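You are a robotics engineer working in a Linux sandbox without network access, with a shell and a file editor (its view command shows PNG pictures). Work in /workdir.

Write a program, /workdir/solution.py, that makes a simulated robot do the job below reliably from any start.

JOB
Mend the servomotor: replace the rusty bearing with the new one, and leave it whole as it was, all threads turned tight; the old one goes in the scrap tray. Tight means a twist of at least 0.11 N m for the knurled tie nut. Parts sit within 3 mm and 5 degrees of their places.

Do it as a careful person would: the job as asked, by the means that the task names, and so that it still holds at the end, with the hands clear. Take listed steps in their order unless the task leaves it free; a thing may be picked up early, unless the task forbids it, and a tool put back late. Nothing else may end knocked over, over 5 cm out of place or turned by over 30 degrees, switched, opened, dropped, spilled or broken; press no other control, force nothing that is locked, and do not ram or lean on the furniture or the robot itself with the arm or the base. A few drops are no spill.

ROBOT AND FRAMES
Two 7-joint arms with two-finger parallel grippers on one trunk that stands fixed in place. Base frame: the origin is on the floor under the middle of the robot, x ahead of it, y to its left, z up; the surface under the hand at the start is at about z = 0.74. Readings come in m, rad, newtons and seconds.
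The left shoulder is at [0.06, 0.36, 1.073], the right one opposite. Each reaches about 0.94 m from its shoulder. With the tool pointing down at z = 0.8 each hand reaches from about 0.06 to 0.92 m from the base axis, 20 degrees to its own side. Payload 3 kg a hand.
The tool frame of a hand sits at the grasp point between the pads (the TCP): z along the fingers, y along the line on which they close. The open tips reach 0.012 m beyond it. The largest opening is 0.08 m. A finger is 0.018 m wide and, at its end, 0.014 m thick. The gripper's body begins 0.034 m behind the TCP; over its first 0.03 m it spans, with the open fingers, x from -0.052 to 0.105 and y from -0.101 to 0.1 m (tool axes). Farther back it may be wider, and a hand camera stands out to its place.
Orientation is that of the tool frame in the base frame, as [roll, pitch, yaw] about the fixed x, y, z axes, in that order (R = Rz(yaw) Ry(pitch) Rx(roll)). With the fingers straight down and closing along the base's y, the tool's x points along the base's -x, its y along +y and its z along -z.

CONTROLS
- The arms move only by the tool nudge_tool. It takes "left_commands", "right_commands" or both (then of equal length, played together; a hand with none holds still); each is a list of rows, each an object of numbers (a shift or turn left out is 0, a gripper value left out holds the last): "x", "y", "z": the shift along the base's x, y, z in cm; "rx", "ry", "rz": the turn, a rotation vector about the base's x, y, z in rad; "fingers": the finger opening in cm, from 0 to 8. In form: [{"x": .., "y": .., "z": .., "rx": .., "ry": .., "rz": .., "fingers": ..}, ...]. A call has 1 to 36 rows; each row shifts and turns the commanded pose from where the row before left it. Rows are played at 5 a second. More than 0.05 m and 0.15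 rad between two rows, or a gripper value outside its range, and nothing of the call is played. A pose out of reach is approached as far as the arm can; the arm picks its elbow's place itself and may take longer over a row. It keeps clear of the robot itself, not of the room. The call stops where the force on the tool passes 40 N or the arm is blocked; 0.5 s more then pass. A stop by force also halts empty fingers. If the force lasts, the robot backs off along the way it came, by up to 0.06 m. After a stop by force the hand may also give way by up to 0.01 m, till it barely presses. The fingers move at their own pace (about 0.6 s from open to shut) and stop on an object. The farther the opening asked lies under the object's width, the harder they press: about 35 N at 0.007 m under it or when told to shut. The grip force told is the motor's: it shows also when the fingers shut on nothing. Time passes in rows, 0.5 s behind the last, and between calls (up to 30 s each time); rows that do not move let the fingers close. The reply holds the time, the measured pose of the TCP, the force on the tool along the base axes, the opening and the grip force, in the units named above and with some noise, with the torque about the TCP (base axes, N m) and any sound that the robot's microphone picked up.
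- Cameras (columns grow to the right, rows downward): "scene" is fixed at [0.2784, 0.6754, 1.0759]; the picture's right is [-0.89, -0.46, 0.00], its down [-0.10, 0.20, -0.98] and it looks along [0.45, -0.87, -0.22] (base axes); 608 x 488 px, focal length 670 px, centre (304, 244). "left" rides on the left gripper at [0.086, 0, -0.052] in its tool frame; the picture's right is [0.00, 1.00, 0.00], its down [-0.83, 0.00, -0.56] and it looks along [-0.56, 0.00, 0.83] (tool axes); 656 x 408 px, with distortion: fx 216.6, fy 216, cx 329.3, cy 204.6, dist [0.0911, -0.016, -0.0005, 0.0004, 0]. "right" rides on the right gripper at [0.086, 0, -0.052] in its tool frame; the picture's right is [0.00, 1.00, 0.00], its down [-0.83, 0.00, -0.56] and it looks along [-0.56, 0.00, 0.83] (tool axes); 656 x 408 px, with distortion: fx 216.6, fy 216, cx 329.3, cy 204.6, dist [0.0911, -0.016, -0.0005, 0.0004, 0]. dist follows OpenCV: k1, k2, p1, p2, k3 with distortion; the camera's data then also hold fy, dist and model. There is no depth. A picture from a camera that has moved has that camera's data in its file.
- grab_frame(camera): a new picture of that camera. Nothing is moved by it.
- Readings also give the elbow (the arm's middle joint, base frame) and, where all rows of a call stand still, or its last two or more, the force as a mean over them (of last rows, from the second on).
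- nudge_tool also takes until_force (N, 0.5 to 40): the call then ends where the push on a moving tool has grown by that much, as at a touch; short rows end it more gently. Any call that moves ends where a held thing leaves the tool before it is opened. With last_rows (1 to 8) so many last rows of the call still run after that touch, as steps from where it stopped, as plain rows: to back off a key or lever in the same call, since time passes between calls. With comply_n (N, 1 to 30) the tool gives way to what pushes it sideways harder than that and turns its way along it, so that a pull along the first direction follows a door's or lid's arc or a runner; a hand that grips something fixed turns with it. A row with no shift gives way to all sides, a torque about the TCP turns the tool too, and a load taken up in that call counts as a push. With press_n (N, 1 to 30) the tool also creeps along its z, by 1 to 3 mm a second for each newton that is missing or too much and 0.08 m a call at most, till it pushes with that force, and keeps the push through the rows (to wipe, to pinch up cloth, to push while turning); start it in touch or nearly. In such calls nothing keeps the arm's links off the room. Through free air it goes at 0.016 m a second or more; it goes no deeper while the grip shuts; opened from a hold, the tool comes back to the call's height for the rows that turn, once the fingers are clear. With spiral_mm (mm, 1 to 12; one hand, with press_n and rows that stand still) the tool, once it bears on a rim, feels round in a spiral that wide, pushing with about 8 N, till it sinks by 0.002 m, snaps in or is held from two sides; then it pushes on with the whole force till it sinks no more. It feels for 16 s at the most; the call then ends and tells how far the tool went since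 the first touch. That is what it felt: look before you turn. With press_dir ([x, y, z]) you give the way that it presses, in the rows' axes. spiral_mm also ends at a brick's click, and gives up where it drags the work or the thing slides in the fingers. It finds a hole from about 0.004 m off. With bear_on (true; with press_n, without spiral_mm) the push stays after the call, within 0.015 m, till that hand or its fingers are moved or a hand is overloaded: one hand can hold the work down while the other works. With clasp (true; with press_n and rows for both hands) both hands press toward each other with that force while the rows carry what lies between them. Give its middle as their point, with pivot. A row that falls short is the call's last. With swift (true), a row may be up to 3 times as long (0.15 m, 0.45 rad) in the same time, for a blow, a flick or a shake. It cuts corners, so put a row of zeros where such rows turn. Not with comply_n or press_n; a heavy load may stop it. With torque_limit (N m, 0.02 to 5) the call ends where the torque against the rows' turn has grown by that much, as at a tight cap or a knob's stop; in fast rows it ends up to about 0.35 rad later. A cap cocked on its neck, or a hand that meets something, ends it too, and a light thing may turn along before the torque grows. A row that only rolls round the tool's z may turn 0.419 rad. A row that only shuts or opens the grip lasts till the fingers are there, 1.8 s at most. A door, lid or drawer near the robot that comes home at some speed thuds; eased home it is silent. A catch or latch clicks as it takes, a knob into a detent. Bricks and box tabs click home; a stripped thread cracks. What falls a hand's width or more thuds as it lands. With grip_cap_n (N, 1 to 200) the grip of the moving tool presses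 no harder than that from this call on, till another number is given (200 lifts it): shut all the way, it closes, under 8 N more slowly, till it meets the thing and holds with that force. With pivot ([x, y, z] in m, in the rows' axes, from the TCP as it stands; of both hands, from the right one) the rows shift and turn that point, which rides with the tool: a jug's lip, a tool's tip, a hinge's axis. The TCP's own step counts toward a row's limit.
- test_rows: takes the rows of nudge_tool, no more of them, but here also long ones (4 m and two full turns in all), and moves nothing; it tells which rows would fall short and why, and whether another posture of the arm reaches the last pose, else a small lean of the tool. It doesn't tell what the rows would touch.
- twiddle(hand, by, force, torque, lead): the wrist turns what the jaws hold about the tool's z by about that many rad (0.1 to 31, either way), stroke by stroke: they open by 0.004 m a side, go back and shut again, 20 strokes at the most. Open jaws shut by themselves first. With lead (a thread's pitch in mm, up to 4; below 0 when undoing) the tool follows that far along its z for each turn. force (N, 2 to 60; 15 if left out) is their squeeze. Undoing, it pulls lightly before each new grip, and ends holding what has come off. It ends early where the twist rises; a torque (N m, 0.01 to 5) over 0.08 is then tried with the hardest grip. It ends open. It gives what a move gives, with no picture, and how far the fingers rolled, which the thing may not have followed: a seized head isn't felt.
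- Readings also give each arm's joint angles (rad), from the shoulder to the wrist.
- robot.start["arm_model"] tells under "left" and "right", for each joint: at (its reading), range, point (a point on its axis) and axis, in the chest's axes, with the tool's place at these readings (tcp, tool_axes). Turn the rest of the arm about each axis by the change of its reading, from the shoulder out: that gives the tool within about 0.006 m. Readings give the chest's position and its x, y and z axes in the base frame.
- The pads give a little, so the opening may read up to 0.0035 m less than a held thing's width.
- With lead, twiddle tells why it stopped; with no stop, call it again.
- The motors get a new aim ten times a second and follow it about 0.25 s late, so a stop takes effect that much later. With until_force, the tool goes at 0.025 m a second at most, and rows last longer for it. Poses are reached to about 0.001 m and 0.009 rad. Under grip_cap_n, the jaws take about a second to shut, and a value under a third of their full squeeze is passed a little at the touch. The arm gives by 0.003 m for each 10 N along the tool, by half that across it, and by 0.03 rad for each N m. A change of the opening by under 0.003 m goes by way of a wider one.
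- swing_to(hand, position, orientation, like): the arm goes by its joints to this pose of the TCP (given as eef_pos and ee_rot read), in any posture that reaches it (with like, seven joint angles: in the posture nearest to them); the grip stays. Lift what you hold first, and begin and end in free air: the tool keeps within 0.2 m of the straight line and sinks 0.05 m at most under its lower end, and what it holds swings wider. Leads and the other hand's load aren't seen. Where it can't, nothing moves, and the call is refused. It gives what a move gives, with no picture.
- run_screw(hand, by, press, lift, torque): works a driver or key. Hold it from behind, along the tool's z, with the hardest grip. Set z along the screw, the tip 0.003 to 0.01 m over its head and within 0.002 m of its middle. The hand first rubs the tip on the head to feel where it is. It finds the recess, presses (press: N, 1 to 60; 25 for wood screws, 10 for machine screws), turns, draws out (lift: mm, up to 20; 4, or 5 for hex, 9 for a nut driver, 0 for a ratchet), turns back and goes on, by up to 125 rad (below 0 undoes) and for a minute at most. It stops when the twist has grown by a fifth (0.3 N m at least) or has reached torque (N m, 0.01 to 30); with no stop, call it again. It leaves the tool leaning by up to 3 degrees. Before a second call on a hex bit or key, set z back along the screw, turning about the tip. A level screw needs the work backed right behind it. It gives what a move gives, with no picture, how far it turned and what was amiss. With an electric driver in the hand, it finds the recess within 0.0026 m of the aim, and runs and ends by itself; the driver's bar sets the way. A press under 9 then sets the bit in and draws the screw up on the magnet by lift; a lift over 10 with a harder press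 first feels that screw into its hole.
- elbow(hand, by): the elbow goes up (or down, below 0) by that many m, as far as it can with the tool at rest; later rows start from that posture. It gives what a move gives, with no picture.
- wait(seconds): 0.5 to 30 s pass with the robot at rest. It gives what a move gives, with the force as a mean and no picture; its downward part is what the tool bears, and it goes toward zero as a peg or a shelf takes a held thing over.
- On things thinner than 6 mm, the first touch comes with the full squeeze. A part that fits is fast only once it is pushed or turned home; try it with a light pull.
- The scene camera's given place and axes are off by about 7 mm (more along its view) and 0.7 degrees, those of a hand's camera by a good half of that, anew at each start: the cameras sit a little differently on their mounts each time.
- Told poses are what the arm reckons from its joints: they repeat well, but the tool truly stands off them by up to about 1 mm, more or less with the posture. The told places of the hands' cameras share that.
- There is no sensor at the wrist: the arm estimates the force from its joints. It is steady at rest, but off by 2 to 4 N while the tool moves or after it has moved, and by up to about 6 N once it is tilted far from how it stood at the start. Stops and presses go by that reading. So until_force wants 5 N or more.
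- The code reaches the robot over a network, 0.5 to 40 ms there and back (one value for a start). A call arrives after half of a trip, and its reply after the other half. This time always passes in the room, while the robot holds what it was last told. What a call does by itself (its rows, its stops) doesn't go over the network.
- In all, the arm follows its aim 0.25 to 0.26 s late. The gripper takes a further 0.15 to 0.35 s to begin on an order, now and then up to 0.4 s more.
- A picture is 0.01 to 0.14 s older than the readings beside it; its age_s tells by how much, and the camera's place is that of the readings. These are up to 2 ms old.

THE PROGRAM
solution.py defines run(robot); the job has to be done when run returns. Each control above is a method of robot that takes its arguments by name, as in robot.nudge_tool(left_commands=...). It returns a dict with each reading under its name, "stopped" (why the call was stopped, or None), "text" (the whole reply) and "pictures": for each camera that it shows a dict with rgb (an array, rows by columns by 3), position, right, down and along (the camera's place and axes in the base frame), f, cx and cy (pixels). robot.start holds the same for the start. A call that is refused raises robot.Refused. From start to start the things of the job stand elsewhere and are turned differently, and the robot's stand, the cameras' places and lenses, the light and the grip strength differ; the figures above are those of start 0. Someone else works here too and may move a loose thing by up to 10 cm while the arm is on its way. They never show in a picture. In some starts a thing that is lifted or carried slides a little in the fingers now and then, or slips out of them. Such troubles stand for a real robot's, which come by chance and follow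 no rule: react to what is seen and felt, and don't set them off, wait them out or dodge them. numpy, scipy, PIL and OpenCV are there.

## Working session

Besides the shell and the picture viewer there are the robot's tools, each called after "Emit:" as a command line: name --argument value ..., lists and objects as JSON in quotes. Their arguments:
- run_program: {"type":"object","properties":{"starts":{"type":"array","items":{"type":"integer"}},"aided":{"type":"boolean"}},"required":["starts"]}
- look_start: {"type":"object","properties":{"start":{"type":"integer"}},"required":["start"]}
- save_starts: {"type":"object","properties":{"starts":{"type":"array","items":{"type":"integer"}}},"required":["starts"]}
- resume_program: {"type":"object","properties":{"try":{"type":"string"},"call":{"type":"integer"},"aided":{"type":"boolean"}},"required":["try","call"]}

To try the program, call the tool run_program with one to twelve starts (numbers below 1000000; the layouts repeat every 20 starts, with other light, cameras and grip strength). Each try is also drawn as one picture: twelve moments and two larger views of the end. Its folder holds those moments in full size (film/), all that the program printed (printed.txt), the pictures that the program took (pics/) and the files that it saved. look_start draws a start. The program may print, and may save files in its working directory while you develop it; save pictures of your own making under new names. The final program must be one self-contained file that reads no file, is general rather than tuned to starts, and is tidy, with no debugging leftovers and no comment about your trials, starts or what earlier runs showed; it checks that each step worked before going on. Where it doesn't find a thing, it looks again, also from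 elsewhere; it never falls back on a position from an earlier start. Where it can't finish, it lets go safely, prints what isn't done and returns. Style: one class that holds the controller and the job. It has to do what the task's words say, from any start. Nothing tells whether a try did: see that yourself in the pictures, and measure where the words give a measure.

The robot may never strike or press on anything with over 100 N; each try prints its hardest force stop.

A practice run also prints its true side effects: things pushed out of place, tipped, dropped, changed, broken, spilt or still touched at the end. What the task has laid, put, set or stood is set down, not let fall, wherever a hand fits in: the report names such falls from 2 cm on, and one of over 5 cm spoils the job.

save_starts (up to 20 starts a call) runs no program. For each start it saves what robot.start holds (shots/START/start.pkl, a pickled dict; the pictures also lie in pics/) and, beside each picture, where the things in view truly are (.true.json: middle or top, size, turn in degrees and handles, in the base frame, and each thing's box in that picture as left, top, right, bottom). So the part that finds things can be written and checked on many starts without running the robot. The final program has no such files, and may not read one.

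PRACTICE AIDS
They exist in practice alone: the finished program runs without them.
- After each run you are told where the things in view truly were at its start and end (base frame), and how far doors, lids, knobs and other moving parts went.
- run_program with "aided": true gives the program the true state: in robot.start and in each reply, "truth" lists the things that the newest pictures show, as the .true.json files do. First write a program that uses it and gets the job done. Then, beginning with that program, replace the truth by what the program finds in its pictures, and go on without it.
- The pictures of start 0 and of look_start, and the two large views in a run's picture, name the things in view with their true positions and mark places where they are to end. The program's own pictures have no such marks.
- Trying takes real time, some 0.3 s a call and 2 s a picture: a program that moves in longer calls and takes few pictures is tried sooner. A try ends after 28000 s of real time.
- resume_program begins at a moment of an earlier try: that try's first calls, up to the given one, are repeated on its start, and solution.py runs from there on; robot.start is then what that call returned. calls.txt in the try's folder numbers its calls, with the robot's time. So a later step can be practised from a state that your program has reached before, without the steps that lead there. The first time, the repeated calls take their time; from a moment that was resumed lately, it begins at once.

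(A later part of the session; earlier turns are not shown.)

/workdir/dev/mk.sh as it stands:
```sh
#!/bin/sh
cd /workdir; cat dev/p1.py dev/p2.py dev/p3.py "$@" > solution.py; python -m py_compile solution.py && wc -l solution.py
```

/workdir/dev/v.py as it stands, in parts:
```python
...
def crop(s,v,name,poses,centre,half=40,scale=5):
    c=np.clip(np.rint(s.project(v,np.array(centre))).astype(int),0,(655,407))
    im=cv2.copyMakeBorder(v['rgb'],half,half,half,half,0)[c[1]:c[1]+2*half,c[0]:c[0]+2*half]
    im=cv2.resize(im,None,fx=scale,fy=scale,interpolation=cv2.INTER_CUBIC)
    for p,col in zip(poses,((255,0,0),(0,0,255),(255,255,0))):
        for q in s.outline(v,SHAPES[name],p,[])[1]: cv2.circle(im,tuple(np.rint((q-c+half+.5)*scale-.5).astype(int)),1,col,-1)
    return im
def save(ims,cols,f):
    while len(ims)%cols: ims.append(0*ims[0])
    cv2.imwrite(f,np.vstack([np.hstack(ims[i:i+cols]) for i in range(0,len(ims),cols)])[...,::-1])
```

Emit:
run_program --starts '[810200,823423,836646,849869,862092,875315,888538,901761,914984,928207]'

```text
start 810200: the program ran to its end; ended at 756 s after 493 calls; force stops 0; side effects: none; picture: runs/042_start810200/film.png
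truly, at the start (base frame, m): motor service stand middle [0.671, -0.03, 0.785], turned -88.0 degrees; new bearing middle [0.61, 0.169, 0.758], turned -89.0 degrees; motor front cap middle [0.671, -0.03, 0.813], turned -88.0 degrees; knurled tie nut middle [0.693, -0.006, 0.831], turned -88.0 degrees; knurled tie nut middle [0.648, -0.054, 0.831], turned -88.0 degrees; belt pulley middle [0.671, -0.03, 0.837], turned -88.0 degrees; scrap tray top [0.667, -0.265, 0.744], turned -76.0 degrees; scrap tray middle [0.667, -0.265, 0.752], turned -76.0 degrees; motor parts board middle [0.668, 0.24, 0.75], turned -89.0 degrees
truly, at the end (base frame, m): motor service stand middle [0.67, -0.029, 0.785], turned -88.0 degrees; motor rotor middle [0.669, -0.029, 0.801], turned -88.0 degrees; motor front cap middle [0.669, -0.029, 0.813], turned -88.0 degrees; knurled tie nut middle [0.692, -0.005, 0.831], turned -171.0 degrees; knurled tie nut middle [0.647, -0.053, 0.831], turned -168.0 degrees; belt pulley middle [0.669, -0.029, 0.837], turned -69.0 degrees; rusty bearing middle [0.666, -0.263, 0.747], turned -84.0 degrees; scrap tray top [0.667, -0.265, 0.744], turned -76.0 degrees; blue shop towel middle [0.618, 0.482, 0.756], its own corners [[0.639, 0.47, 0.741], [0.676, 0.535, 0.756], [0.671, 0.525, 0.763], [0.545, 0.396, 0.741]], 27% lying open; scrap tray middle [0.667, -0.265, 0.752], turned -76.0 degrees; motor parts board middle [0.669, 0.241, 0.75], turned -89.0 degrees
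The servomotor is mended.

start 823423: the program ran to its end; ended at 775 s after 495 calls; force stops 0; side effects: none; picture: runs/042_start823423/film.png
truly, at the start (base frame, m): motor service stand middle [0.528, -0.06, 0.785], turned -71.0 degrees; motor rotor middle [0.528, -0.06, 0.801], turned -71.0 degrees; new bearing middle [0.548, 0.21, 0.758], turned -100.0 degrees; motor front cap middle [0.528, -0.06, 0.813], turned -71.0 degrees; knurled tie nut middle [0.543, -0.03, 0.831], turned -71.0 degrees; knurled tie nut middle [0.514, -0.09, 0.831], turned -71.0 degrees; belt pulley middle [0.528, -0.06, 0.837], turned -71.0 degrees; scrap tray top [0.596, -0.253, 0.744], turned -127.0 degrees; motor parts board middle [0.62, 0.268, 0.75], turned -100.0 degrees; scrap tray middle [0.596, -0.253, 0.752], turned -127.0 degrees; servomotor leaflet middle [0.884, 0.036, 0.873], turned -87.0 degrees
truly, at the end (base frame, m): motor service stand middle [0.528, -0.06, 0.785], turned -71.0 degrees; motor rotor middle [0.529, -0.06, 0.801], turned -71.0 degrees; motor front cap middle [0.529, -0.06, 0.813], turned -70.0 degrees; knurled tie nut middle [0.543, -0.03, 0.831], turned -118.0 degrees; knurled tie nut middle [0.514, -0.09, 0.831], turned -119.0 degrees; belt pulley middle [0.529, -0.06, 0.837], turned -66.0 degrees; rusty bearing middle [0.596, -0.252, 0.747], turned -88.0 degrees; scrap tray top [0.596, -0.253, 0.744], turned -127.0 degrees; scrap tray middle [0.596, -0.253, 0.752], turned -127.0 degrees; motor parts board middle [0.62, 0.268, 0.75], turned -100.0 degrees
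The servomotor is mended.

start 836646: the program ran to its end; ended at 775 s after 494 calls; force stops 0; side effects: none; picture: runs/042_start836646/film.png
truly, at the start (base frame, m): motor service stand middle [0.607, 0.102, 0.785], turned -49.0 degrees; new bearing middle [0.611, 0.305, 0.758], turned -71.0 degrees; motor front cap middle [0.607, 0.102, 0.813], turned -49.0 degrees; knurled tie nut middle [0.61, 0.136, 0.831], turned -49.0 degrees; knurled tie nut middle [0.605, 0.069, 0.831], turned -49.0 degrees; belt pulley middle [0.607, 0.102, 0.837], turned -49.0 degrees; scrap tray top [0.651, -0.15, 0.744], turned -87.0 degrees; motor parts board middle [0.646, 0.391, 0.75], turned -71.0 degrees; blue shop towel middle [0.619, 0.632, 0.756], its own corners [[0.639, 0.619, 0.741], [0.676, 0.684, 0.756], [0.671, 0.675, 0.763], [0.545, 0.546, 0.741]], 27% lying open; scrap tray middle [0.651, -0.15, 0.752], turned -87.0 degrees
truly, at the end (base frame, m): motor service stand middle [0.607, 0.103, 0.785], turned -49.0 degrees; motor rotor middle [0.607, 0.103, 0.801], turned -49.0 degrees; motor front cap middle [0.607, 0.102, 0.813], turned -49.0 degrees; knurled tie nut middle [0.609, 0.136, 0.831], turned 166.0 degrees; knurled tie nut middle [0.604, 0.07, 0.831], turned 177.0 degrees; belt pulley middle [0.607, 0.103, 0.837], turned -17.0 degrees; rusty bearing middle [0.648, -0.151, 0.747], turned -77.0 degrees; scrap tray top [0.651, -0.15, 0.744], turned -87.0 degrees; motor parts board middle [0.646, 0.391, 0.75], turned -71.0 degrees; scrap tray middle [0.651, -0.15, 0.752], turned -87.0 degrees
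The servomotor is mended.

start 849869: the program ran to its end; ended at 787 s after 497 calls; force stops 0; side effects: none; picture: runs/042_start849869/film.png
truly, at the start (base frame, m): motor service stand middle [0.56, -0.025, 0.785], turned -86.0 degrees; new bearing middle [0.525, 0.248, 0.758], turned -111.0 degrees; motor front cap middle [0.56, -0.025, 0.813], turned -86.0 degrees; knurled tie nut middle [0.582, 0.0, 0.831], turned -86.0 degrees; knurled tie nut middle [0.538, -0.05, 0.831], turned -86.0 degrees; belt pulley middle [0.56, -0.025, 0.837], turned -86.0 degrees; scrap tray top [0.595, -0.229, 0.744], turned -117.0 degrees; scrap tray middle [0.595, -0.229, 0.752], turned -117.0 degrees; motor parts board middle [0.606, 0.292, 0.75], turned -111.0 degrees
truly, at the end (base frame, m): motor service stand middle [0.559, -0.024, 0.785], turned -86.0 degrees; motor rotor middle [0.56, -0.024, 0.801], turned -86.0 degrees; motor front cap middle [0.559, -0.024, 0.813], turned -86.0 degrees; knurled tie nut middle [0.581, 0.0, 0.831], turned -164.0 degrees; knurled tie nut middle [0.537, -0.049, 0.831], turned -159.0 degrees; belt pulley middle [0.56, -0.024, 0.837], turned -77.0 degrees; rusty bearing middle [0.596, -0.226, 0.747], turned -82.0 degrees; scrap tray top [0.595, -0.229, 0.744], turned -116.0 degrees; motor parts board middle [0.606, 0.292, 0.75], turned -111.0 degrees; scrap tray middle [0.595, -0.229, 0.752], turned -116.0 degrees
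The servomotor is mended.

start 862092: the program ran to its end; ended at 805 s after 498 calls; force stops 0; side effects: none; picture: runs/042_start862092/film.png
truly, at the start (base frame, m): motor service stand middle [0.616, -0.015, 0.785], turned -104.0 degrees; new bearing middle [0.616, 0.208, 0.758], turned -70.0 degrees; motor front cap middle [0.616, -0.015, 0.813], turned -104.0 degrees; knurled tie nut middle [0.644, 0.002, 0.831], turned -104.0 degrees; knurled tie nut middle [0.587, -0.032, 0.831], turned -104.0 degrees; belt pulley middle [0.616, -0.015, 0.837], turned -104.0 degrees; scrap tray top [0.676, -0.264, 0.744], turned -67.0 degrees; scrap tray middle [0.676, -0.264, 0.752], turned -67.0 degrees; motor parts board middle [0.649, 0.294, 0.75], turned -70.0 degrees; blue shop towel middle [0.618, 0.532, 0.756], its own corners [[0.639, 0.52, 0.741], [0.676, 0.585, 0.756], [0.671, 0.575, 0.763], [0.545, 0.446, 0.741]], 27% lying open
truly, at the end (base frame, m): motor service stand middle [0.615, -0.014, 0.785], turned -104.0 degrees; motor rotor middle [0.615, -0.014, 0.801], turned -104.0 degrees; motor front cap middle [0.615, -0.014, 0.813], turned -104.0 degrees; knurled tie nut middle [0.644, 0.003, 0.831], turned 144.0 degrees; knurled tie nut middle [0.587, -0.032, 0.831], turned 162.0 degrees; belt pulley middle [0.615, -0.014, 0.837], turned -53.0 degrees; rusty bearing middle [0.676, -0.263, 0.747], turned -108.0 degrees; scrap tray top [0.676, -0.264, 0.744], turned -67.0 degrees; motor parts board middle [0.649, 0.294, 0.75], turned -70.0 degrees; scrap tray middle [0.676, -0.264, 0.752], turned -67.0 degrees
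the cap slipped out of the fingers at 312 s
The servomotor is mended.

start 875315: the program ran to its end; ended at 791 s after 497 calls; force stops 0; side effects: none; picture: runs/042_start875315/film.png
truly, at the start (base frame, m): motor service stand middle [0.655, -0.021, 0.785], turned -77.0 degrees; new bearing middle [0.597, 0.243, 0.758], turned -87.0 degrees; motor front cap middle [0.655, -0.021, 0.813], turned -77.0 degrees; knurled tie nut middle [0.673, 0.007, 0.831], turned -77.0 degrees; knurled tie nut middle [0.637, -0.049, 0.831], turned -77.0 degrees; belt pulley middle [0.655, -0.021, 0.837], turned -77.0 degrees; scrap tray top [0.653, -0.202, 0.744], turned -87.0 degrees; motor parts board middle [0.653, 0.317, 0.75], turned -87.0 degrees; scrap tray middle [0.653, -0.202, 0.752], turned -87.0 degrees; blue shop towel middle [0.618, 0.582, 0.756], its own corners [[0.639, 0.57, 0.741], [0.676, 0.635, 0.756], [0.671, 0.625, 0.763], [0.545, 0.496, 0.741]], 27% lying open
truly, at the end (base frame, m): motor service stand middle [0.655, -0.021, 0.785], turned -77.0 degrees; motor rotor middle [0.655, -0.021, 0.801], turned -77.0 degrees; motor front cap middle [0.656, -0.021, 0.813], turned -77.0 degrees; knurled tie nut middle [0.673, 0.007, 0.831], turned -145.0 degrees; knurled tie nut middle [0.638, -0.049, 0.831], turned -154.0 degrees; belt pulley middle [0.655, -0.021, 0.837], turned -57.0 degrees; rusty bearing middle [0.653, -0.203, 0.747], turned -74.0 degrees; scrap tray top [0.653, -0.202, 0.744], turned -87.0 degrees; motor parts board middle [0.653, 0.317, 0.75], turned -87.0 degrees; scrap tray middle [0.653, -0.202, 0.752], turned -87.0 degrees
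the spacer slipped out of the fingers at 339 s
The servomotor is mended.

start 888538: the program ran to its end; ended at 804 s after 494 calls; force stops 0; side effects: none; picture: runs/042_start888538/film.png
truly, at the start (base frame, m): motor service stand middle [0.54, -0.081, 0.785], turned -151.0 degrees; new bearing middle [0.51, 0.199, 0.758], turned -112.0 degrees; motor front cap middle [0.54, -0.081, 0.813], turned -151.0 degrees; knurled tie nut middle [0.572, -0.09, 0.831], turned -151.0 degrees; knurled tie nut middle [0.508, -0.072, 0.831], turned -151.0 degrees; belt pulley middle [0.54, -0.081, 0.837], turned -151.0 degrees; scrap tray top [0.624, -0.309, 0.744], turned -95.0 degrees; motor parts board middle [0.591, 0.242, 0.75], turned -112.0 degrees; scrap tray middle [0.624, -0.309, 0.752], turned -95.0 degrees; servomotor leaflet middle [0.875, -0.053, 0.873], turned -85.0 degrees; blue shop towel middle [0.568, 0.482, 0.756], its own corners [[0.589, 0.47, 0.741], [0.626, 0.535, 0.756], [0.621, 0.525, 0.763], [0.495, 0.396, 0.741]], 27% lying open; yellow duster middle [0.838, 0.493, 0.754], its own corners [[0.74, 0.425, 0.754], [0.746, 0.495, 0.745], [0.947, 0.529, 0.741], [0.85, 0.428, 0.742]], 34% lying open
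truly, at the end (base frame, m): motor service stand middle [0.54, -0.081, 0.785], turned -151.0 degrees; motor rotor middle [0.54, -0.081, 0.801], turned -151.0 degrees; motor front cap middle [0.54, -0.081, 0.813], turned -151.0 degrees; knurled tie nut middle [0.572, -0.09, 0.831], turned 123.0 degrees; knurled tie nut middle [0.508, -0.072, 0.831], turned 123.0 degrees; belt pulley middle [0.54, -0.081, 0.837], turned -158.0 degrees; rusty bearing middle [0.624, -0.309, 0.747], turned -146.0 degrees; scrap tray top [0.624, -0.309, 0.744], turned -95.0 degrees; scrap tray middle [0.624, -0.309, 0.752], turned -95.0 degrees; motor parts board middle [0.591, 0.242, 0.75], turned -112.0 degrees
The servomotor is mended.

start 901761: the program ran to its end; ended at 906 s after 566 calls; force stops 1, the hardest at 40 N; side effects: none; picture: runs/042_start901761/film.png
truly, at the start (base frame, m): motor service stand middle [0.57, -0.134, 0.785], turned -135.0 degrees; new bearing middle [0.53, 0.121, 0.758], turned -97.0 degrees; motor front cap middle [0.57, -0.134, 0.813], turned -135.0 degrees; knurled tie nut middle [0.603, -0.134, 0.831], turned -135.0 degrees; knurled tie nut middle [0.537, -0.133, 0.831], turned -135.0 degrees; belt pulley middle [0.57, -0.134, 0.837], turned -135.0 degrees; scrap tray top [0.63, -0.347, 0.744], turned -88.0 degrees; motor parts board middle [0.598, 0.183, 0.75], turned -97.0 degrees; scrap tray middle [0.63, -0.347, 0.752], turned -88.0 degrees; blue shop towel middle [0.569, 0.432, 0.756], its own corners [[0.589, 0.419, 0.741], [0.626, 0.484, 0.756], [0.621, 0.475, 0.763], [0.495, 0.346, 0.741]], 27% lying open; servomotor leaflet middle [0.89, -0.102, 0.873], turned -94.0 degrees
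truly, at the end (base frame, m): motor service stand middle [0.57, -0.134, 0.785], turned -136.0 degrees; motor rotor middle [0.57, -0.134, 0.801], turned -136.0 degrees; motor front cap middle [0.57, -0.134, 0.813], turned -136.0 degrees; knurled tie nut middle [0.603, -0.134, 0.831], turned 143.0 degrees; knurled tie nut middle [0.537, -0.133, 0.831], turned 148.0 degrees; belt pulley middle [0.57, -0.134, 0.837], turned 52.0 degrees; rusty bearing middle [0.63, -0.346, 0.747], turned -135.0 degrees; scrap tray top [0.63, -0.347, 0.744], turned -88.0 degrees; blue shop towel middle [0.569, 0.432, 0.756], its own corners [[0.589, 0.419, 0.741], [0.626, 0.484, 0.756], [0.621, 0.475, 0.763], [0.495, 0.346, 0.741]], 27% lying open; scrap tray middle [0.63, -0.347, 0.752], turned -88.0 degrees; motor parts board middle [0.598, 0.183, 0.75], turned -97.0 degrees; yellow duster middle [0.838, 0.443, 0.754], its own corners [[0.74, 0.375, 0.754], [0.747, 0.445, 0.745], [0.947, 0.479, 0.741], [0.85, 0.378, 0.742]], 34% lying open
the pulley slipped out of the fingers at 740 s
The servomotor is mended.

start 914984: the program ran to its end; ended at 831 s after 519 calls; force stops 0; side effects: none; picture: runs/042_start914984/film.png
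truly, at the start (base frame, m): motor service stand middle [0.608, -0.117, 0.785], turned -133.0 degrees; new bearing middle [0.646, 0.073, 0.758], turned -86.0 degrees; motor front cap middle [0.608, -0.117, 0.813], turned -133.0 degrees; knurled tie nut middle [0.642, -0.116, 0.831], turned -133.0 degrees; knurled tie nut middle [0.575, -0.118, 0.831], turned -133.0 degrees; belt pulley middle [0.608, -0.117, 0.837], turned -133.0 degrees; scrap tray top [0.685, -0.308, 0.744], turned -75.0 degrees; motor parts board middle [0.701, 0.147, 0.75], turned -86.0 degrees; scrap tray middle [0.685, -0.308, 0.752], turned -75.0 degrees; blue shop towel middle [0.668, 0.432, 0.756], its own corners [[0.689, 0.42, 0.741], [0.726, 0.485, 0.756], [0.721, 0.475, 0.763], [0.595, 0.346, 0.741]], 27% lying open; servomotor leaflet middle [0.954, -0.055, 0.873], turned -96.0 degrees
truly, at the end (base frame, m): motor service stand middle [0.608, -0.118, 0.785], turned -133.0 degrees; motor rotor middle [0.608, -0.118, 0.801], turned -133.0 degrees; motor front cap middle [0.609, -0.118, 0.813], turned -133.0 degrees; knurled tie nut middle [0.642, -0.117, 0.831], turned 161.0 degrees; knurled tie nut middle [0.575, -0.119, 0.831], turned 132.0 degrees; belt pulley middle [0.608, -0.118, 0.837], turned -123.0 degrees; rusty bearing middle [0.685, -0.304, 0.747], turned -129.0 degrees; scrap tray top [0.686, -0.308, 0.744], turned -75.0 degrees; blue shop towel middle [0.668, 0.432, 0.756], its own corners [[0.689, 0.42, 0.741], [0.726, 0.485, 0.756], [0.721, 0.475, 0.763], [0.595, 0.346, 0.741]], 27% lying open; scrap tray middle [0.686, -0.308, 0.752], turned -75.0 degrees; motor parts board middle [0.701, 0.147, 0.75], turned -86.0 degrees
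the second nut slipped out of the fingers at 622 s
The servomotor is mended.

start 928207: the program ran to its end; ended at 776 s after 495 calls; force stops 0; side effects: none; picture: runs/042_start928207/film.png
truly, at the start (base frame, m): motor service stand middle [0.574, -0.027, 0.785], turned -21.0 degrees; new bearing middle [0.606, 0.175, 0.758], turned -71.0 degrees; motor front cap middle [0.574, -0.027, 0.813], turned -21.0 degrees; knurled tie nut middle [0.561, 0.003, 0.831], turned -21.0 degrees; knurled tie nut middle [0.588, -0.058, 0.831], turned -21.0 degrees; belt pulley middle [0.574, -0.027, 0.837], turned -21.0 degrees; scrap tray top [0.643, -0.244, 0.744], turned -59.0 degrees; motor parts board middle [0.639, 0.261, 0.75], turned -71.0 degrees; scrap tray middle [0.643, -0.244, 0.752], turned -59.0 degrees; servomotor leaflet middle [0.933, 0.042, 0.873], turned -88.0 degrees
truly, at the end (base frame, m): motor service stand middle [0.574, -0.027, 0.785], turned -21.0 degrees; motor rotor middle [0.574, -0.027, 0.801], turned -22.0 degrees; motor front cap middle [0.575, -0.027, 0.813], turned -21.0 degrees; knurled tie nut middle [0.561, 0.003, 0.831], turned -124.0 degrees; knurled tie nut middle [0.587, -0.057, 0.831], turned -122.0 degrees; belt pulley middle [0.574, -0.027, 0.837], turned 13.0 degrees; rusty bearing middle [0.645, -0.244, 0.747], turned 9.0 degrees; scrap tray top [0.643, -0.243, 0.744], turned -60.0 degrees; motor parts board middle [0.639, 0.261, 0.75], turned -71.0 degrees; scrap tray middle [0.643, -0.243, 0.752], turned -60.0 degrees
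The servomotor is mended.
```

View /workdir/runs/042_start901761/film.png

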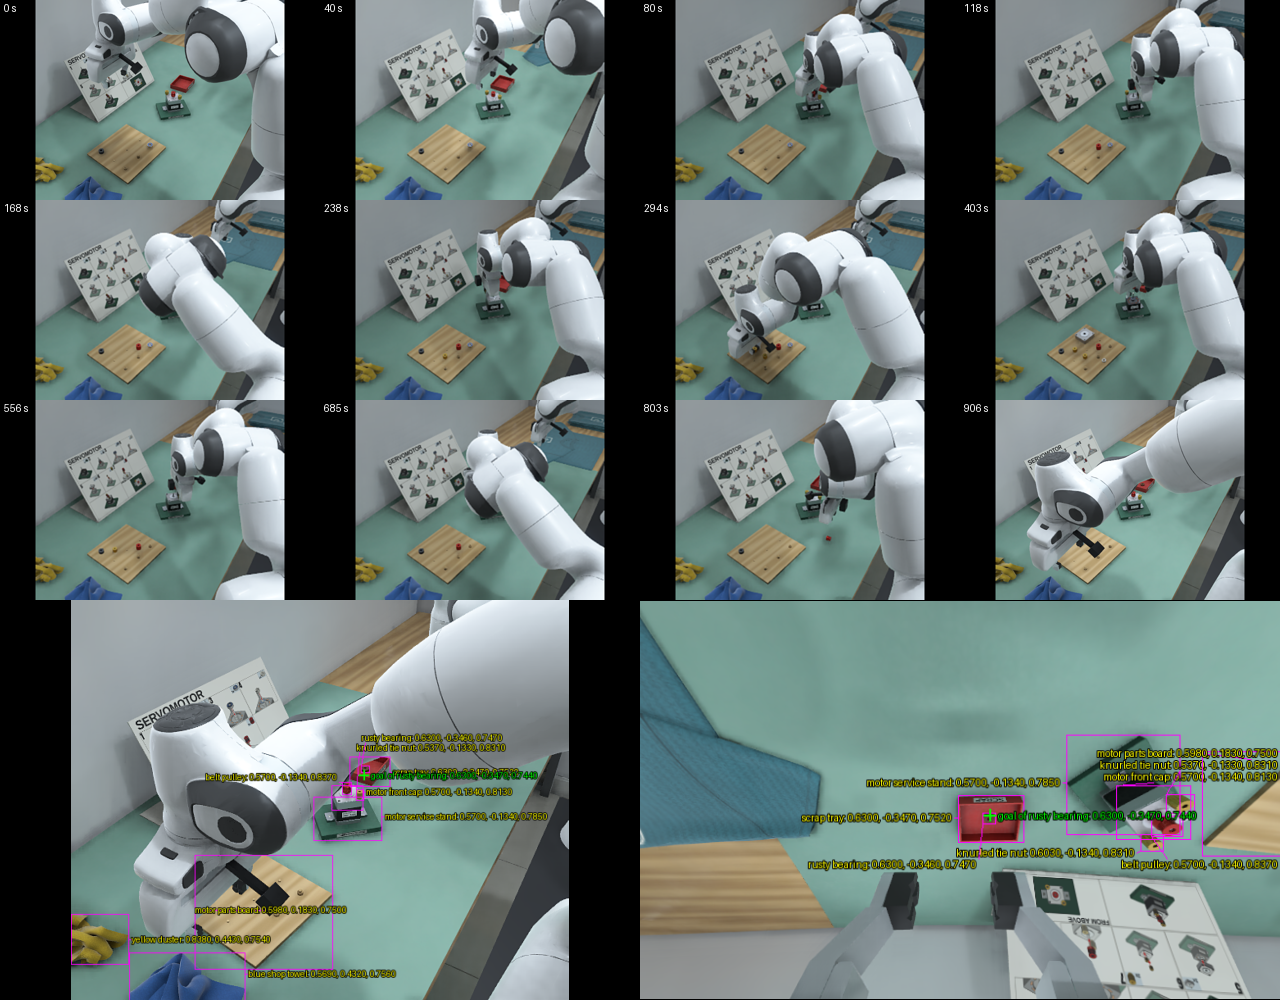

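```bash
cd /workdir; awk '$2>725' runs/042_start901761/calls.txt | sed 's/ s nudge_tool//' | tr '\n' ';'; echo; ls runs/042_start901761/pics | grep png | tr '\n' ' '; python - <<'E'
import glob
from PIL import Image
p=sorted(glob.glob('/workdir/runs/042_start901761/pics/*_left.png'))
sel=[p[2],p[3],p[-2],p[-1]]
print(sel)
W=Image.new('RGB',(1280,800))
for i,f in enumerate(sel):
    W.paste(Image.open(f).crop((228,130,428,255)).resize((640,400),Image.LANCZOS) if False else Image.open(f).crop((208,130,448,280)).resize((640,400),Image.LANCZOS),(640*(i%2),400*(i//2)))
W.save('/workdir/dev/check_pulley.png')
E
```

```text
454 725.4;455 726.2;456 729.7;457 730.9;458 730.9 s grab_frame;459 732.2;460 734.1;461 735.3;462 736.6;463 737.5;464 740.2;465 741.3;466 742.4;467 743.5;468 745.1;469 745.1 s grab_frame;470 749.2;471 750.9;472 752.1;473 752.1 s grab_frame;474 754.6;475 757.8;476 758.9;477 758.9 s grab_frame;478 762.4;479 765.1;480 766.3;481 768.0;482 769.0;483 769.9;484 770.9;485 772.0;486 773.4;487 774.5;488 778.9;489 780.0;490 780.0 s grab_frame;491 782.3;492 783.9;493 784.7;494 785.6;495 786.9;496 787.7;497 790.7;498 791.8;499 791.9 s grab_frame;500 793.3;501 796.3;502 797.4;503 797.5 s grab_frame;504 802.6;505 804.6;506 806.1;507 808.1;508 809.2;509 810.6;510 812.7;511 813.5;512 818.9;513 821.3;514 821.3 s grab_frame;515 823.6;516 825.2;517 825.9;518 827.1;519 828.4;520 829.6;521 833.5;522 835.4;523 840.6 s swing_to;524 843.7;525 844.9;526 844.9 s grab_frame;527 847.9;528 850.5;529 851.6;530 851.7 s grab_frame;531 856.0;532 858.0;533 859.1;534 860.5;535 861.8;536 863.7;537 864.9;538 864.9 s grab_frame;539 866.1;540 868.6;541 870.5;542 871.6;543 873.0;544 873.7;545 874.8;546 876.0;547 877.1;548 881.1;549 881.9;550 883.2;551 883.2 s grab_frame;552 886.9;553 888.1;554 890.6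;555 891.8;556 891.8 s grab_frame;557 895.1;558 896.3;559 897.9 s swing_to;560 899.1;561 901.1;562 902.2;563 902.2 s grab_frame;564 903.1;565 905.0;566 906.2;
000_left.png 000_right.png 000_scene.png 005_left.png 009_left.png 011_left.png 014_left.png 016_left.png 019_left.png 031_left.png 033_left.png 039_right.png 042_right.png 044_right.png 047_right.png 049_right.png 057_left.png 067_left.png 075_left.png 080_left.png 143_left.png 150_left.png 155_left.png 213_left.png 221_left.png 226_left.png 235_left.png 242_left.png 248_left.png 256_left.png 264_left.png 271_right.png 280_right.png 287_right.png 295_left.png 305_left.png 311_left.png 316_left.png 324_left.png 330_left.png 335_left.png 343_left.png 349_left.png 354_left.png 362_left.png 427_left.png 432_left.png 440_left.png 504_left.png 509_left.png 520_left.png 524_left.png 528_left.png 542_left.png 551_left.png 555_left.png 567_left.png 579_left.png 584_left.png 592_left.png 605_left.png 611_right.png 618_right.png ['/workdir/runs/042_start901761/pics/009_left.png', '/workdir/runs/042_start901761/pics/011_left.png', '/workdir/runs/042_start901761/pics/592_left.png', '/workdir/runs/042_start901761/pics/605_left.png']
```

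View /workdir/dev/check_pulley.png

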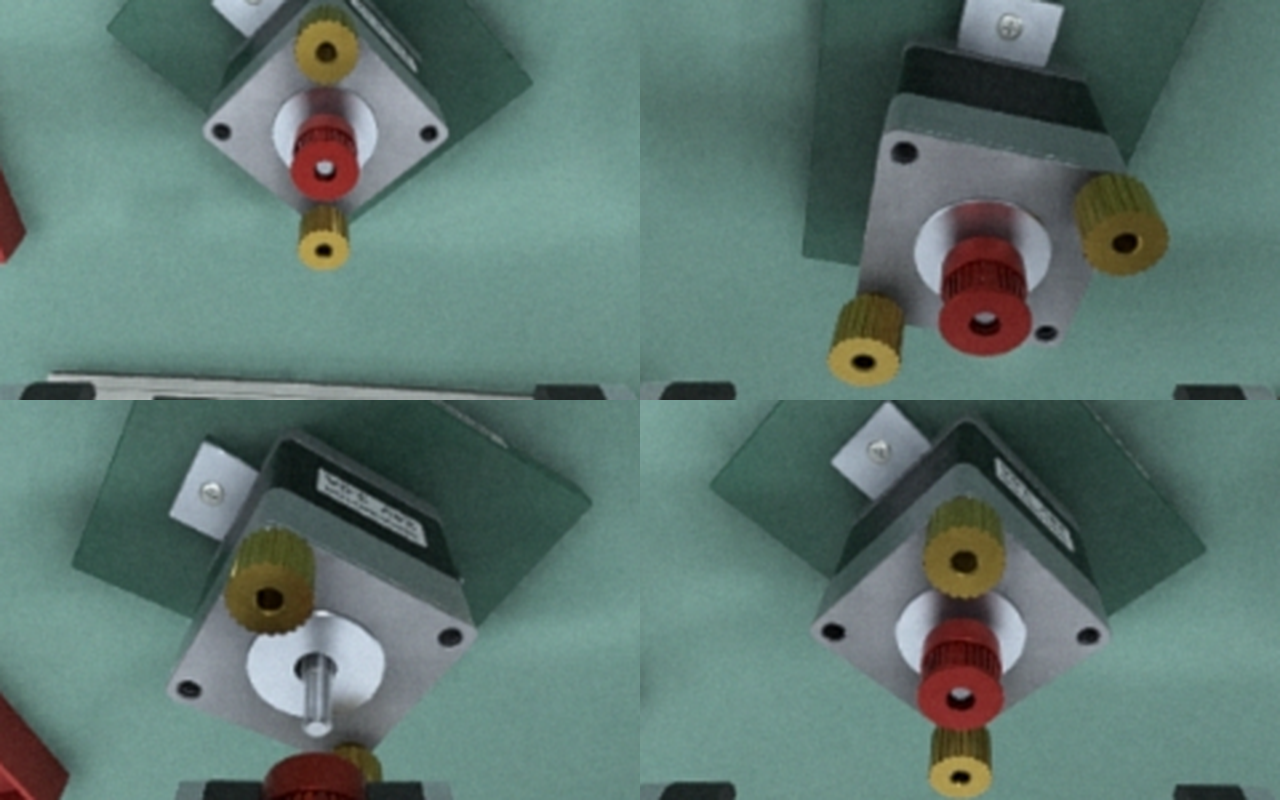

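```bash
cd /workdir; cat > solution.py <<'E'
def run(robot):
    print('\n'.join(l for l in robot.start['text'].split('\n') if not l.startswith(('right', 'chest'))))
E
```

```text
(no output)
```

Emit:
resume_program --try "042_start901761" --call 483

```text
start 901761: the program ran to its end; ended at 770 s after 0 calls; force stops 1, the hardest at 40 N; side effects: none; picture: runs/043_start901761/film.png
truly, at the start (base frame, m): motor service stand middle [0.57, -0.134, 0.785], turned -135.0 degrees; new bearing middle [0.53, 0.121, 0.758], turned -97.0 degrees; motor front cap middle [0.57, -0.134, 0.813], turned -135.0 degrees; knurled tie nut middle [0.603, -0.134, 0.831], turned -135.0 degrees; knurled tie nut middle [0.537, -0.133, 0.831], turned -135.0 degrees; belt pulley middle [0.57, -0.134, 0.837], turned -135.0 degrees; scrap tray top [0.63, -0.347, 0.744], turned -88.0 degrees; motor parts board middle [0.598, 0.183, 0.75], turned -97.0 degrees; scrap tray middle [0.63, -0.347, 0.752], turned -88.0 degrees; blue shop towel middle [0.569, 0.432, 0.756], its own corners [[0.589, 0.419, 0.741], [0.626, 0.484, 0.756], [0.621, 0.475, 0.763], [0.495, 0.346, 0.741]], 27% lying open; servomotor leaflet middle [0.89, -0.102, 0.873], turned -94.0 degrees
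truly, at the end (base frame, m): motor service stand middle [0.57, -0.134, 0.785], turned -136.0 degrees; motor rotor middle [0.57, -0.134, 0.801], turned -136.0 degrees; new bearing middle [0.57, -0.134, 0.809], turned -133.0 degrees; motor front cap middle [0.57, -0.134, 0.813], turned -136.0 degrees; knurled tie nut middle [0.603, -0.134, 0.831], turned 143.0 degrees; knurled tie nut middle [0.537, -0.133, 0.831], turned 148.0 degrees; belt pulley middle [0.551, 0.065, 0.75], turned 70.0 degrees; rusty bearing middle [0.63, -0.346, 0.747], turned -135.0 degrees; scrap tray top [0.63, -0.347, 0.744], turned -88.0 degrees; motor parts board middle [0.598, 0.183, 0.75], turned -97.0 degrees; scrap tray middle [0.63, -0.347, 0.752], turned -88.0 degrees; blue shop towel middle [0.569, 0.432, 0.756], its own corners [[0.589, 0.419, 0.741], [0.626, 0.484, 0.756], [0.621, 0.475, 0.763], [0.495, 0.346, 0.741]], 27% lying open; servomotor leaflet middle [0.89, -0.102, 0.873], turned -94.0 degrees
time: 769.9
left_eef_pos: [0.5551, 0.0638, 0.7612]
left_ee_rot: [3.137, -0.002, 2.766]
left_force: [-0.1, -0.4, -0.4]
left_mean force: [0.26, -0.39, -0.54]
left_moment: [0.1, -0.07, -0.02]
left_grip_width: 0.0335
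left_grasp_force: 0.2
left_joint angles: [0.438, 0.628, 0.093, 2.077, -0.136, 0.445, 0.258]
left_elbow: [0.2849, 0.246, 1.2801]
left joints allow a turn about the tool's z of: [4.538, -2.618]
stops so far: 1, the hardest at 40 N
```

Emit:
resume_program --try "042_start901761" --call 482

```text
start 901761: the program ran to its end; ended at 769 s after 0 calls; force stops 1, the hardest at 40 N; side effects: none; picture: runs/044_start901761/film.png
truly, at the start (base frame, m): motor service stand middle [0.57, -0.134, 0.785], turned -135.0 degrees; new bearing middle [0.53, 0.121, 0.758], turned -97.0 degrees; motor front cap middle [0.57, -0.134, 0.813], turned -135.0 degrees; knurled tie nut middle [0.603, -0.134, 0.831], turned -135.0 degrees; knurled tie nut middle [0.537, -0.133, 0.831], turned -135.0 degrees; belt pulley middle [0.57, -0.134, 0.837], turned -135.0 degrees; scrap tray top [0.63, -0.347, 0.744], turned -88.0 degrees; motor parts board middle [0.598, 0.183, 0.75], turned -97.0 degrees; scrap tray middle [0.63, -0.347, 0.752], turned -88.0 degrees; blue shop towel middle [0.569, 0.432, 0.756], its own corners [[0.589, 0.419, 0.741], [0.626, 0.484, 0.756], [0.621, 0.475, 0.763], [0.495, 0.346, 0.741]], 27% lying open; servomotor leaflet middle [0.89, -0.102, 0.873], turned -94.0 degrees
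truly, at the end (base frame, m): motor service stand middle [0.57, -0.134, 0.785], turned -136.0 degrees; motor rotor middle [0.57, -0.134, 0.801], turned -136.0 degrees; new bearing middle [0.57, -0.134, 0.809], turned -133.0 degrees; motor front cap middle [0.57, -0.134, 0.813], turned -136.0 degrees; knurled tie nut middle [0.603, -0.134, 0.831], turned 143.0 degrees; knurled tie nut middle [0.537, -0.133, 0.831], turned 148.0 degrees; belt pulley middle [0.551, 0.065, 0.75], turned 70.0 degrees; rusty bearing middle [0.63, -0.346, 0.747], turned -135.0 degrees; scrap tray top [0.63, -0.347, 0.744], turned -88.0 degrees; motor parts board middle [0.598, 0.183, 0.75], turned -97.0 degrees; scrap tray middle [0.63, -0.347, 0.752], turned -88.0 degrees; blue shop towel middle [0.569, 0.432, 0.756], its own corners [[0.589, 0.419, 0.741], [0.626, 0.484, 0.756], [0.621, 0.475, 0.763], [0.495, 0.346, 0.741]], 27% lying open; servomotor leaflet middle [0.89, -0.102, 0.873], turned -94.0 degrees
time: 769.0
left_eef_pos: [0.5554, 0.0636, 0.7614]
left_ee_rot: [3.137, -0.002, 2.766]
left_force: [0.0, -1.0, -1.2]
left_mean force: [0.46, 0.77, 0.31]
left_moment: [0.07, -0.08, -0.12]
left_grip_width: 0.0235
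left_grasp_force: 0.2
left_joint angles: [0.438, 0.628, 0.093, 2.075, -0.136, 0.447, 0.26]
left_elbow: [0.2849, 0.246, 1.2801]
left joints allow a turn about the tool's z of: [4.538, -2.618]
stops so far: 1, the hardest at 40 N
stopped in row 1 (left hand): the force on the tool passed its limit at 40 N (the readings are from after the stop); the commanded pose is now the measured one
```

Emit:
resume_program --try "042_start901761" --call 481

```text
start 901761: the program ran to its end; ended at 768 s after 0 calls; force stops 0; side effects: none; picture: runs/045_start901761/film.png
truly, at the start (base frame, m): motor service stand middle [0.57, -0.134, 0.785], turned -135.0 degrees; new bearing middle [0.53, 0.121, 0.758], turned -97.0 degrees; motor front cap middle [0.57, -0.134, 0.813], turned -135.0 degrees; knurled tie nut middle [0.603, -0.134, 0.831], turned -135.0 degrees; knurled tie nut middle [0.537, -0.133, 0.831], turned -135.0 degrees; belt pulley middle [0.57, -0.134, 0.837], turned -135.0 degrees; scrap tray top [0.63, -0.347, 0.744], turned -88.0 degrees; motor parts board middle [0.598, 0.183, 0.75], turned -97.0 degrees; scrap tray middle [0.63, -0.347, 0.752], turned -88.0 degrees; blue shop towel middle [0.569, 0.432, 0.756], its own corners [[0.589, 0.419, 0.741], [0.626, 0.484, 0.756], [0.621, 0.475, 0.763], [0.495, 0.346, 0.741]], 27% lying open; servomotor leaflet middle [0.89, -0.102, 0.873], turned -94.0 degrees
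truly, at the end (base frame, m): motor service stand middle [0.57, -0.134, 0.785], turned -136.0 degrees; motor rotor middle [0.57, -0.134, 0.801], turned -136.0 degrees; new bearing middle [0.57, -0.134, 0.809], turned -133.0 degrees; motor front cap middle [0.57, -0.134, 0.813], turned -136.0 degrees; knurled tie nut middle [0.603, -0.134, 0.831], turned 143.0 degrees; knurled tie nut middle [0.537, -0.133, 0.831], turned 148.0 degrees; belt pulley middle [0.55, 0.065, 0.75], turned 68.0 degrees; rusty bearing middle [0.63, -0.346, 0.747], turned -135.0 degrees; scrap tray top [0.63, -0.347, 0.744], turned -88.0 degrees; motor parts board middle [0.598, 0.183, 0.75], turned -97.0 degrees; scrap tray middle [0.63, -0.347, 0.752], turned -88.0 degrees; blue shop towel middle [0.569, 0.432, 0.756], its own corners [[0.589, 0.419, 0.741], [0.626, 0.484, 0.756], [0.621, 0.475, 0.763], [0.495, 0.346, 0.741]], 27% lying open; servomotor leaflet middle [0.89, -0.102, 0.873], turned -94.0 degrees
time: 768.0
left_eef_pos: [0.555, 0.0633, 0.7612]
left_ee_rot: [-3.141, 0.002, 2.763]
left_force: [1.0, -0.2, -0.4]
left_moment: [0.14, 0.14, -0.18]
left_grip_width: 0.0316
left_grasp_force: 0.1
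left_joint angles: [0.435, 0.628, 0.096, 2.079, -0.133, 0.438, 0.253]
left_elbow: [0.2849, 0.2471, 1.2812]
left joints allow a turn about the tool's z of: [4.538, -2.618]
```

```bash
cd /workdir; dev/mk.sh; md5sum solution.py dev/good_032.py runs/042_start901761/solution.py; tail -4 solution.py; for d in runs/031_* runs/032_* runs/042_*; do grep -v "is mended" $d/printed.txt | sed "s|^|$(basename $d): |"; done; cat runs/031_*/printed.txt runs/032_*/printed.txt runs/042_*/printed.txt | grep -c "is mended"
```

```text
1367 solution.py
5f26bab299f939dfec24bd99740f2bdb  solution.py
5f26bab299f939dfec24bd99740f2bdb  dev/good_032.py
5f26bab299f939dfec24bd99740f2bdb  runs/042_start901761/solution.py


def run(robot):
    MotorRepair(robot).run()
031_start156005: the cap slipped out of the fingers at 320 s
031_start301968: something is in the way of the spacer at 343 s
031_start52721: the pulley slipped out of the fingers at 720 s
032_start686138: something is in the way of the cap at 315 s
042_start862092: the cap slipped out of the fingers at 312 s
042_start875315: the spacer slipped out of the fingers at 339 s
042_start901761: the pulley slipped out of the fingers at 740 s
042_start914984: the second nut slipped out of the fingers at 622 s
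32
```

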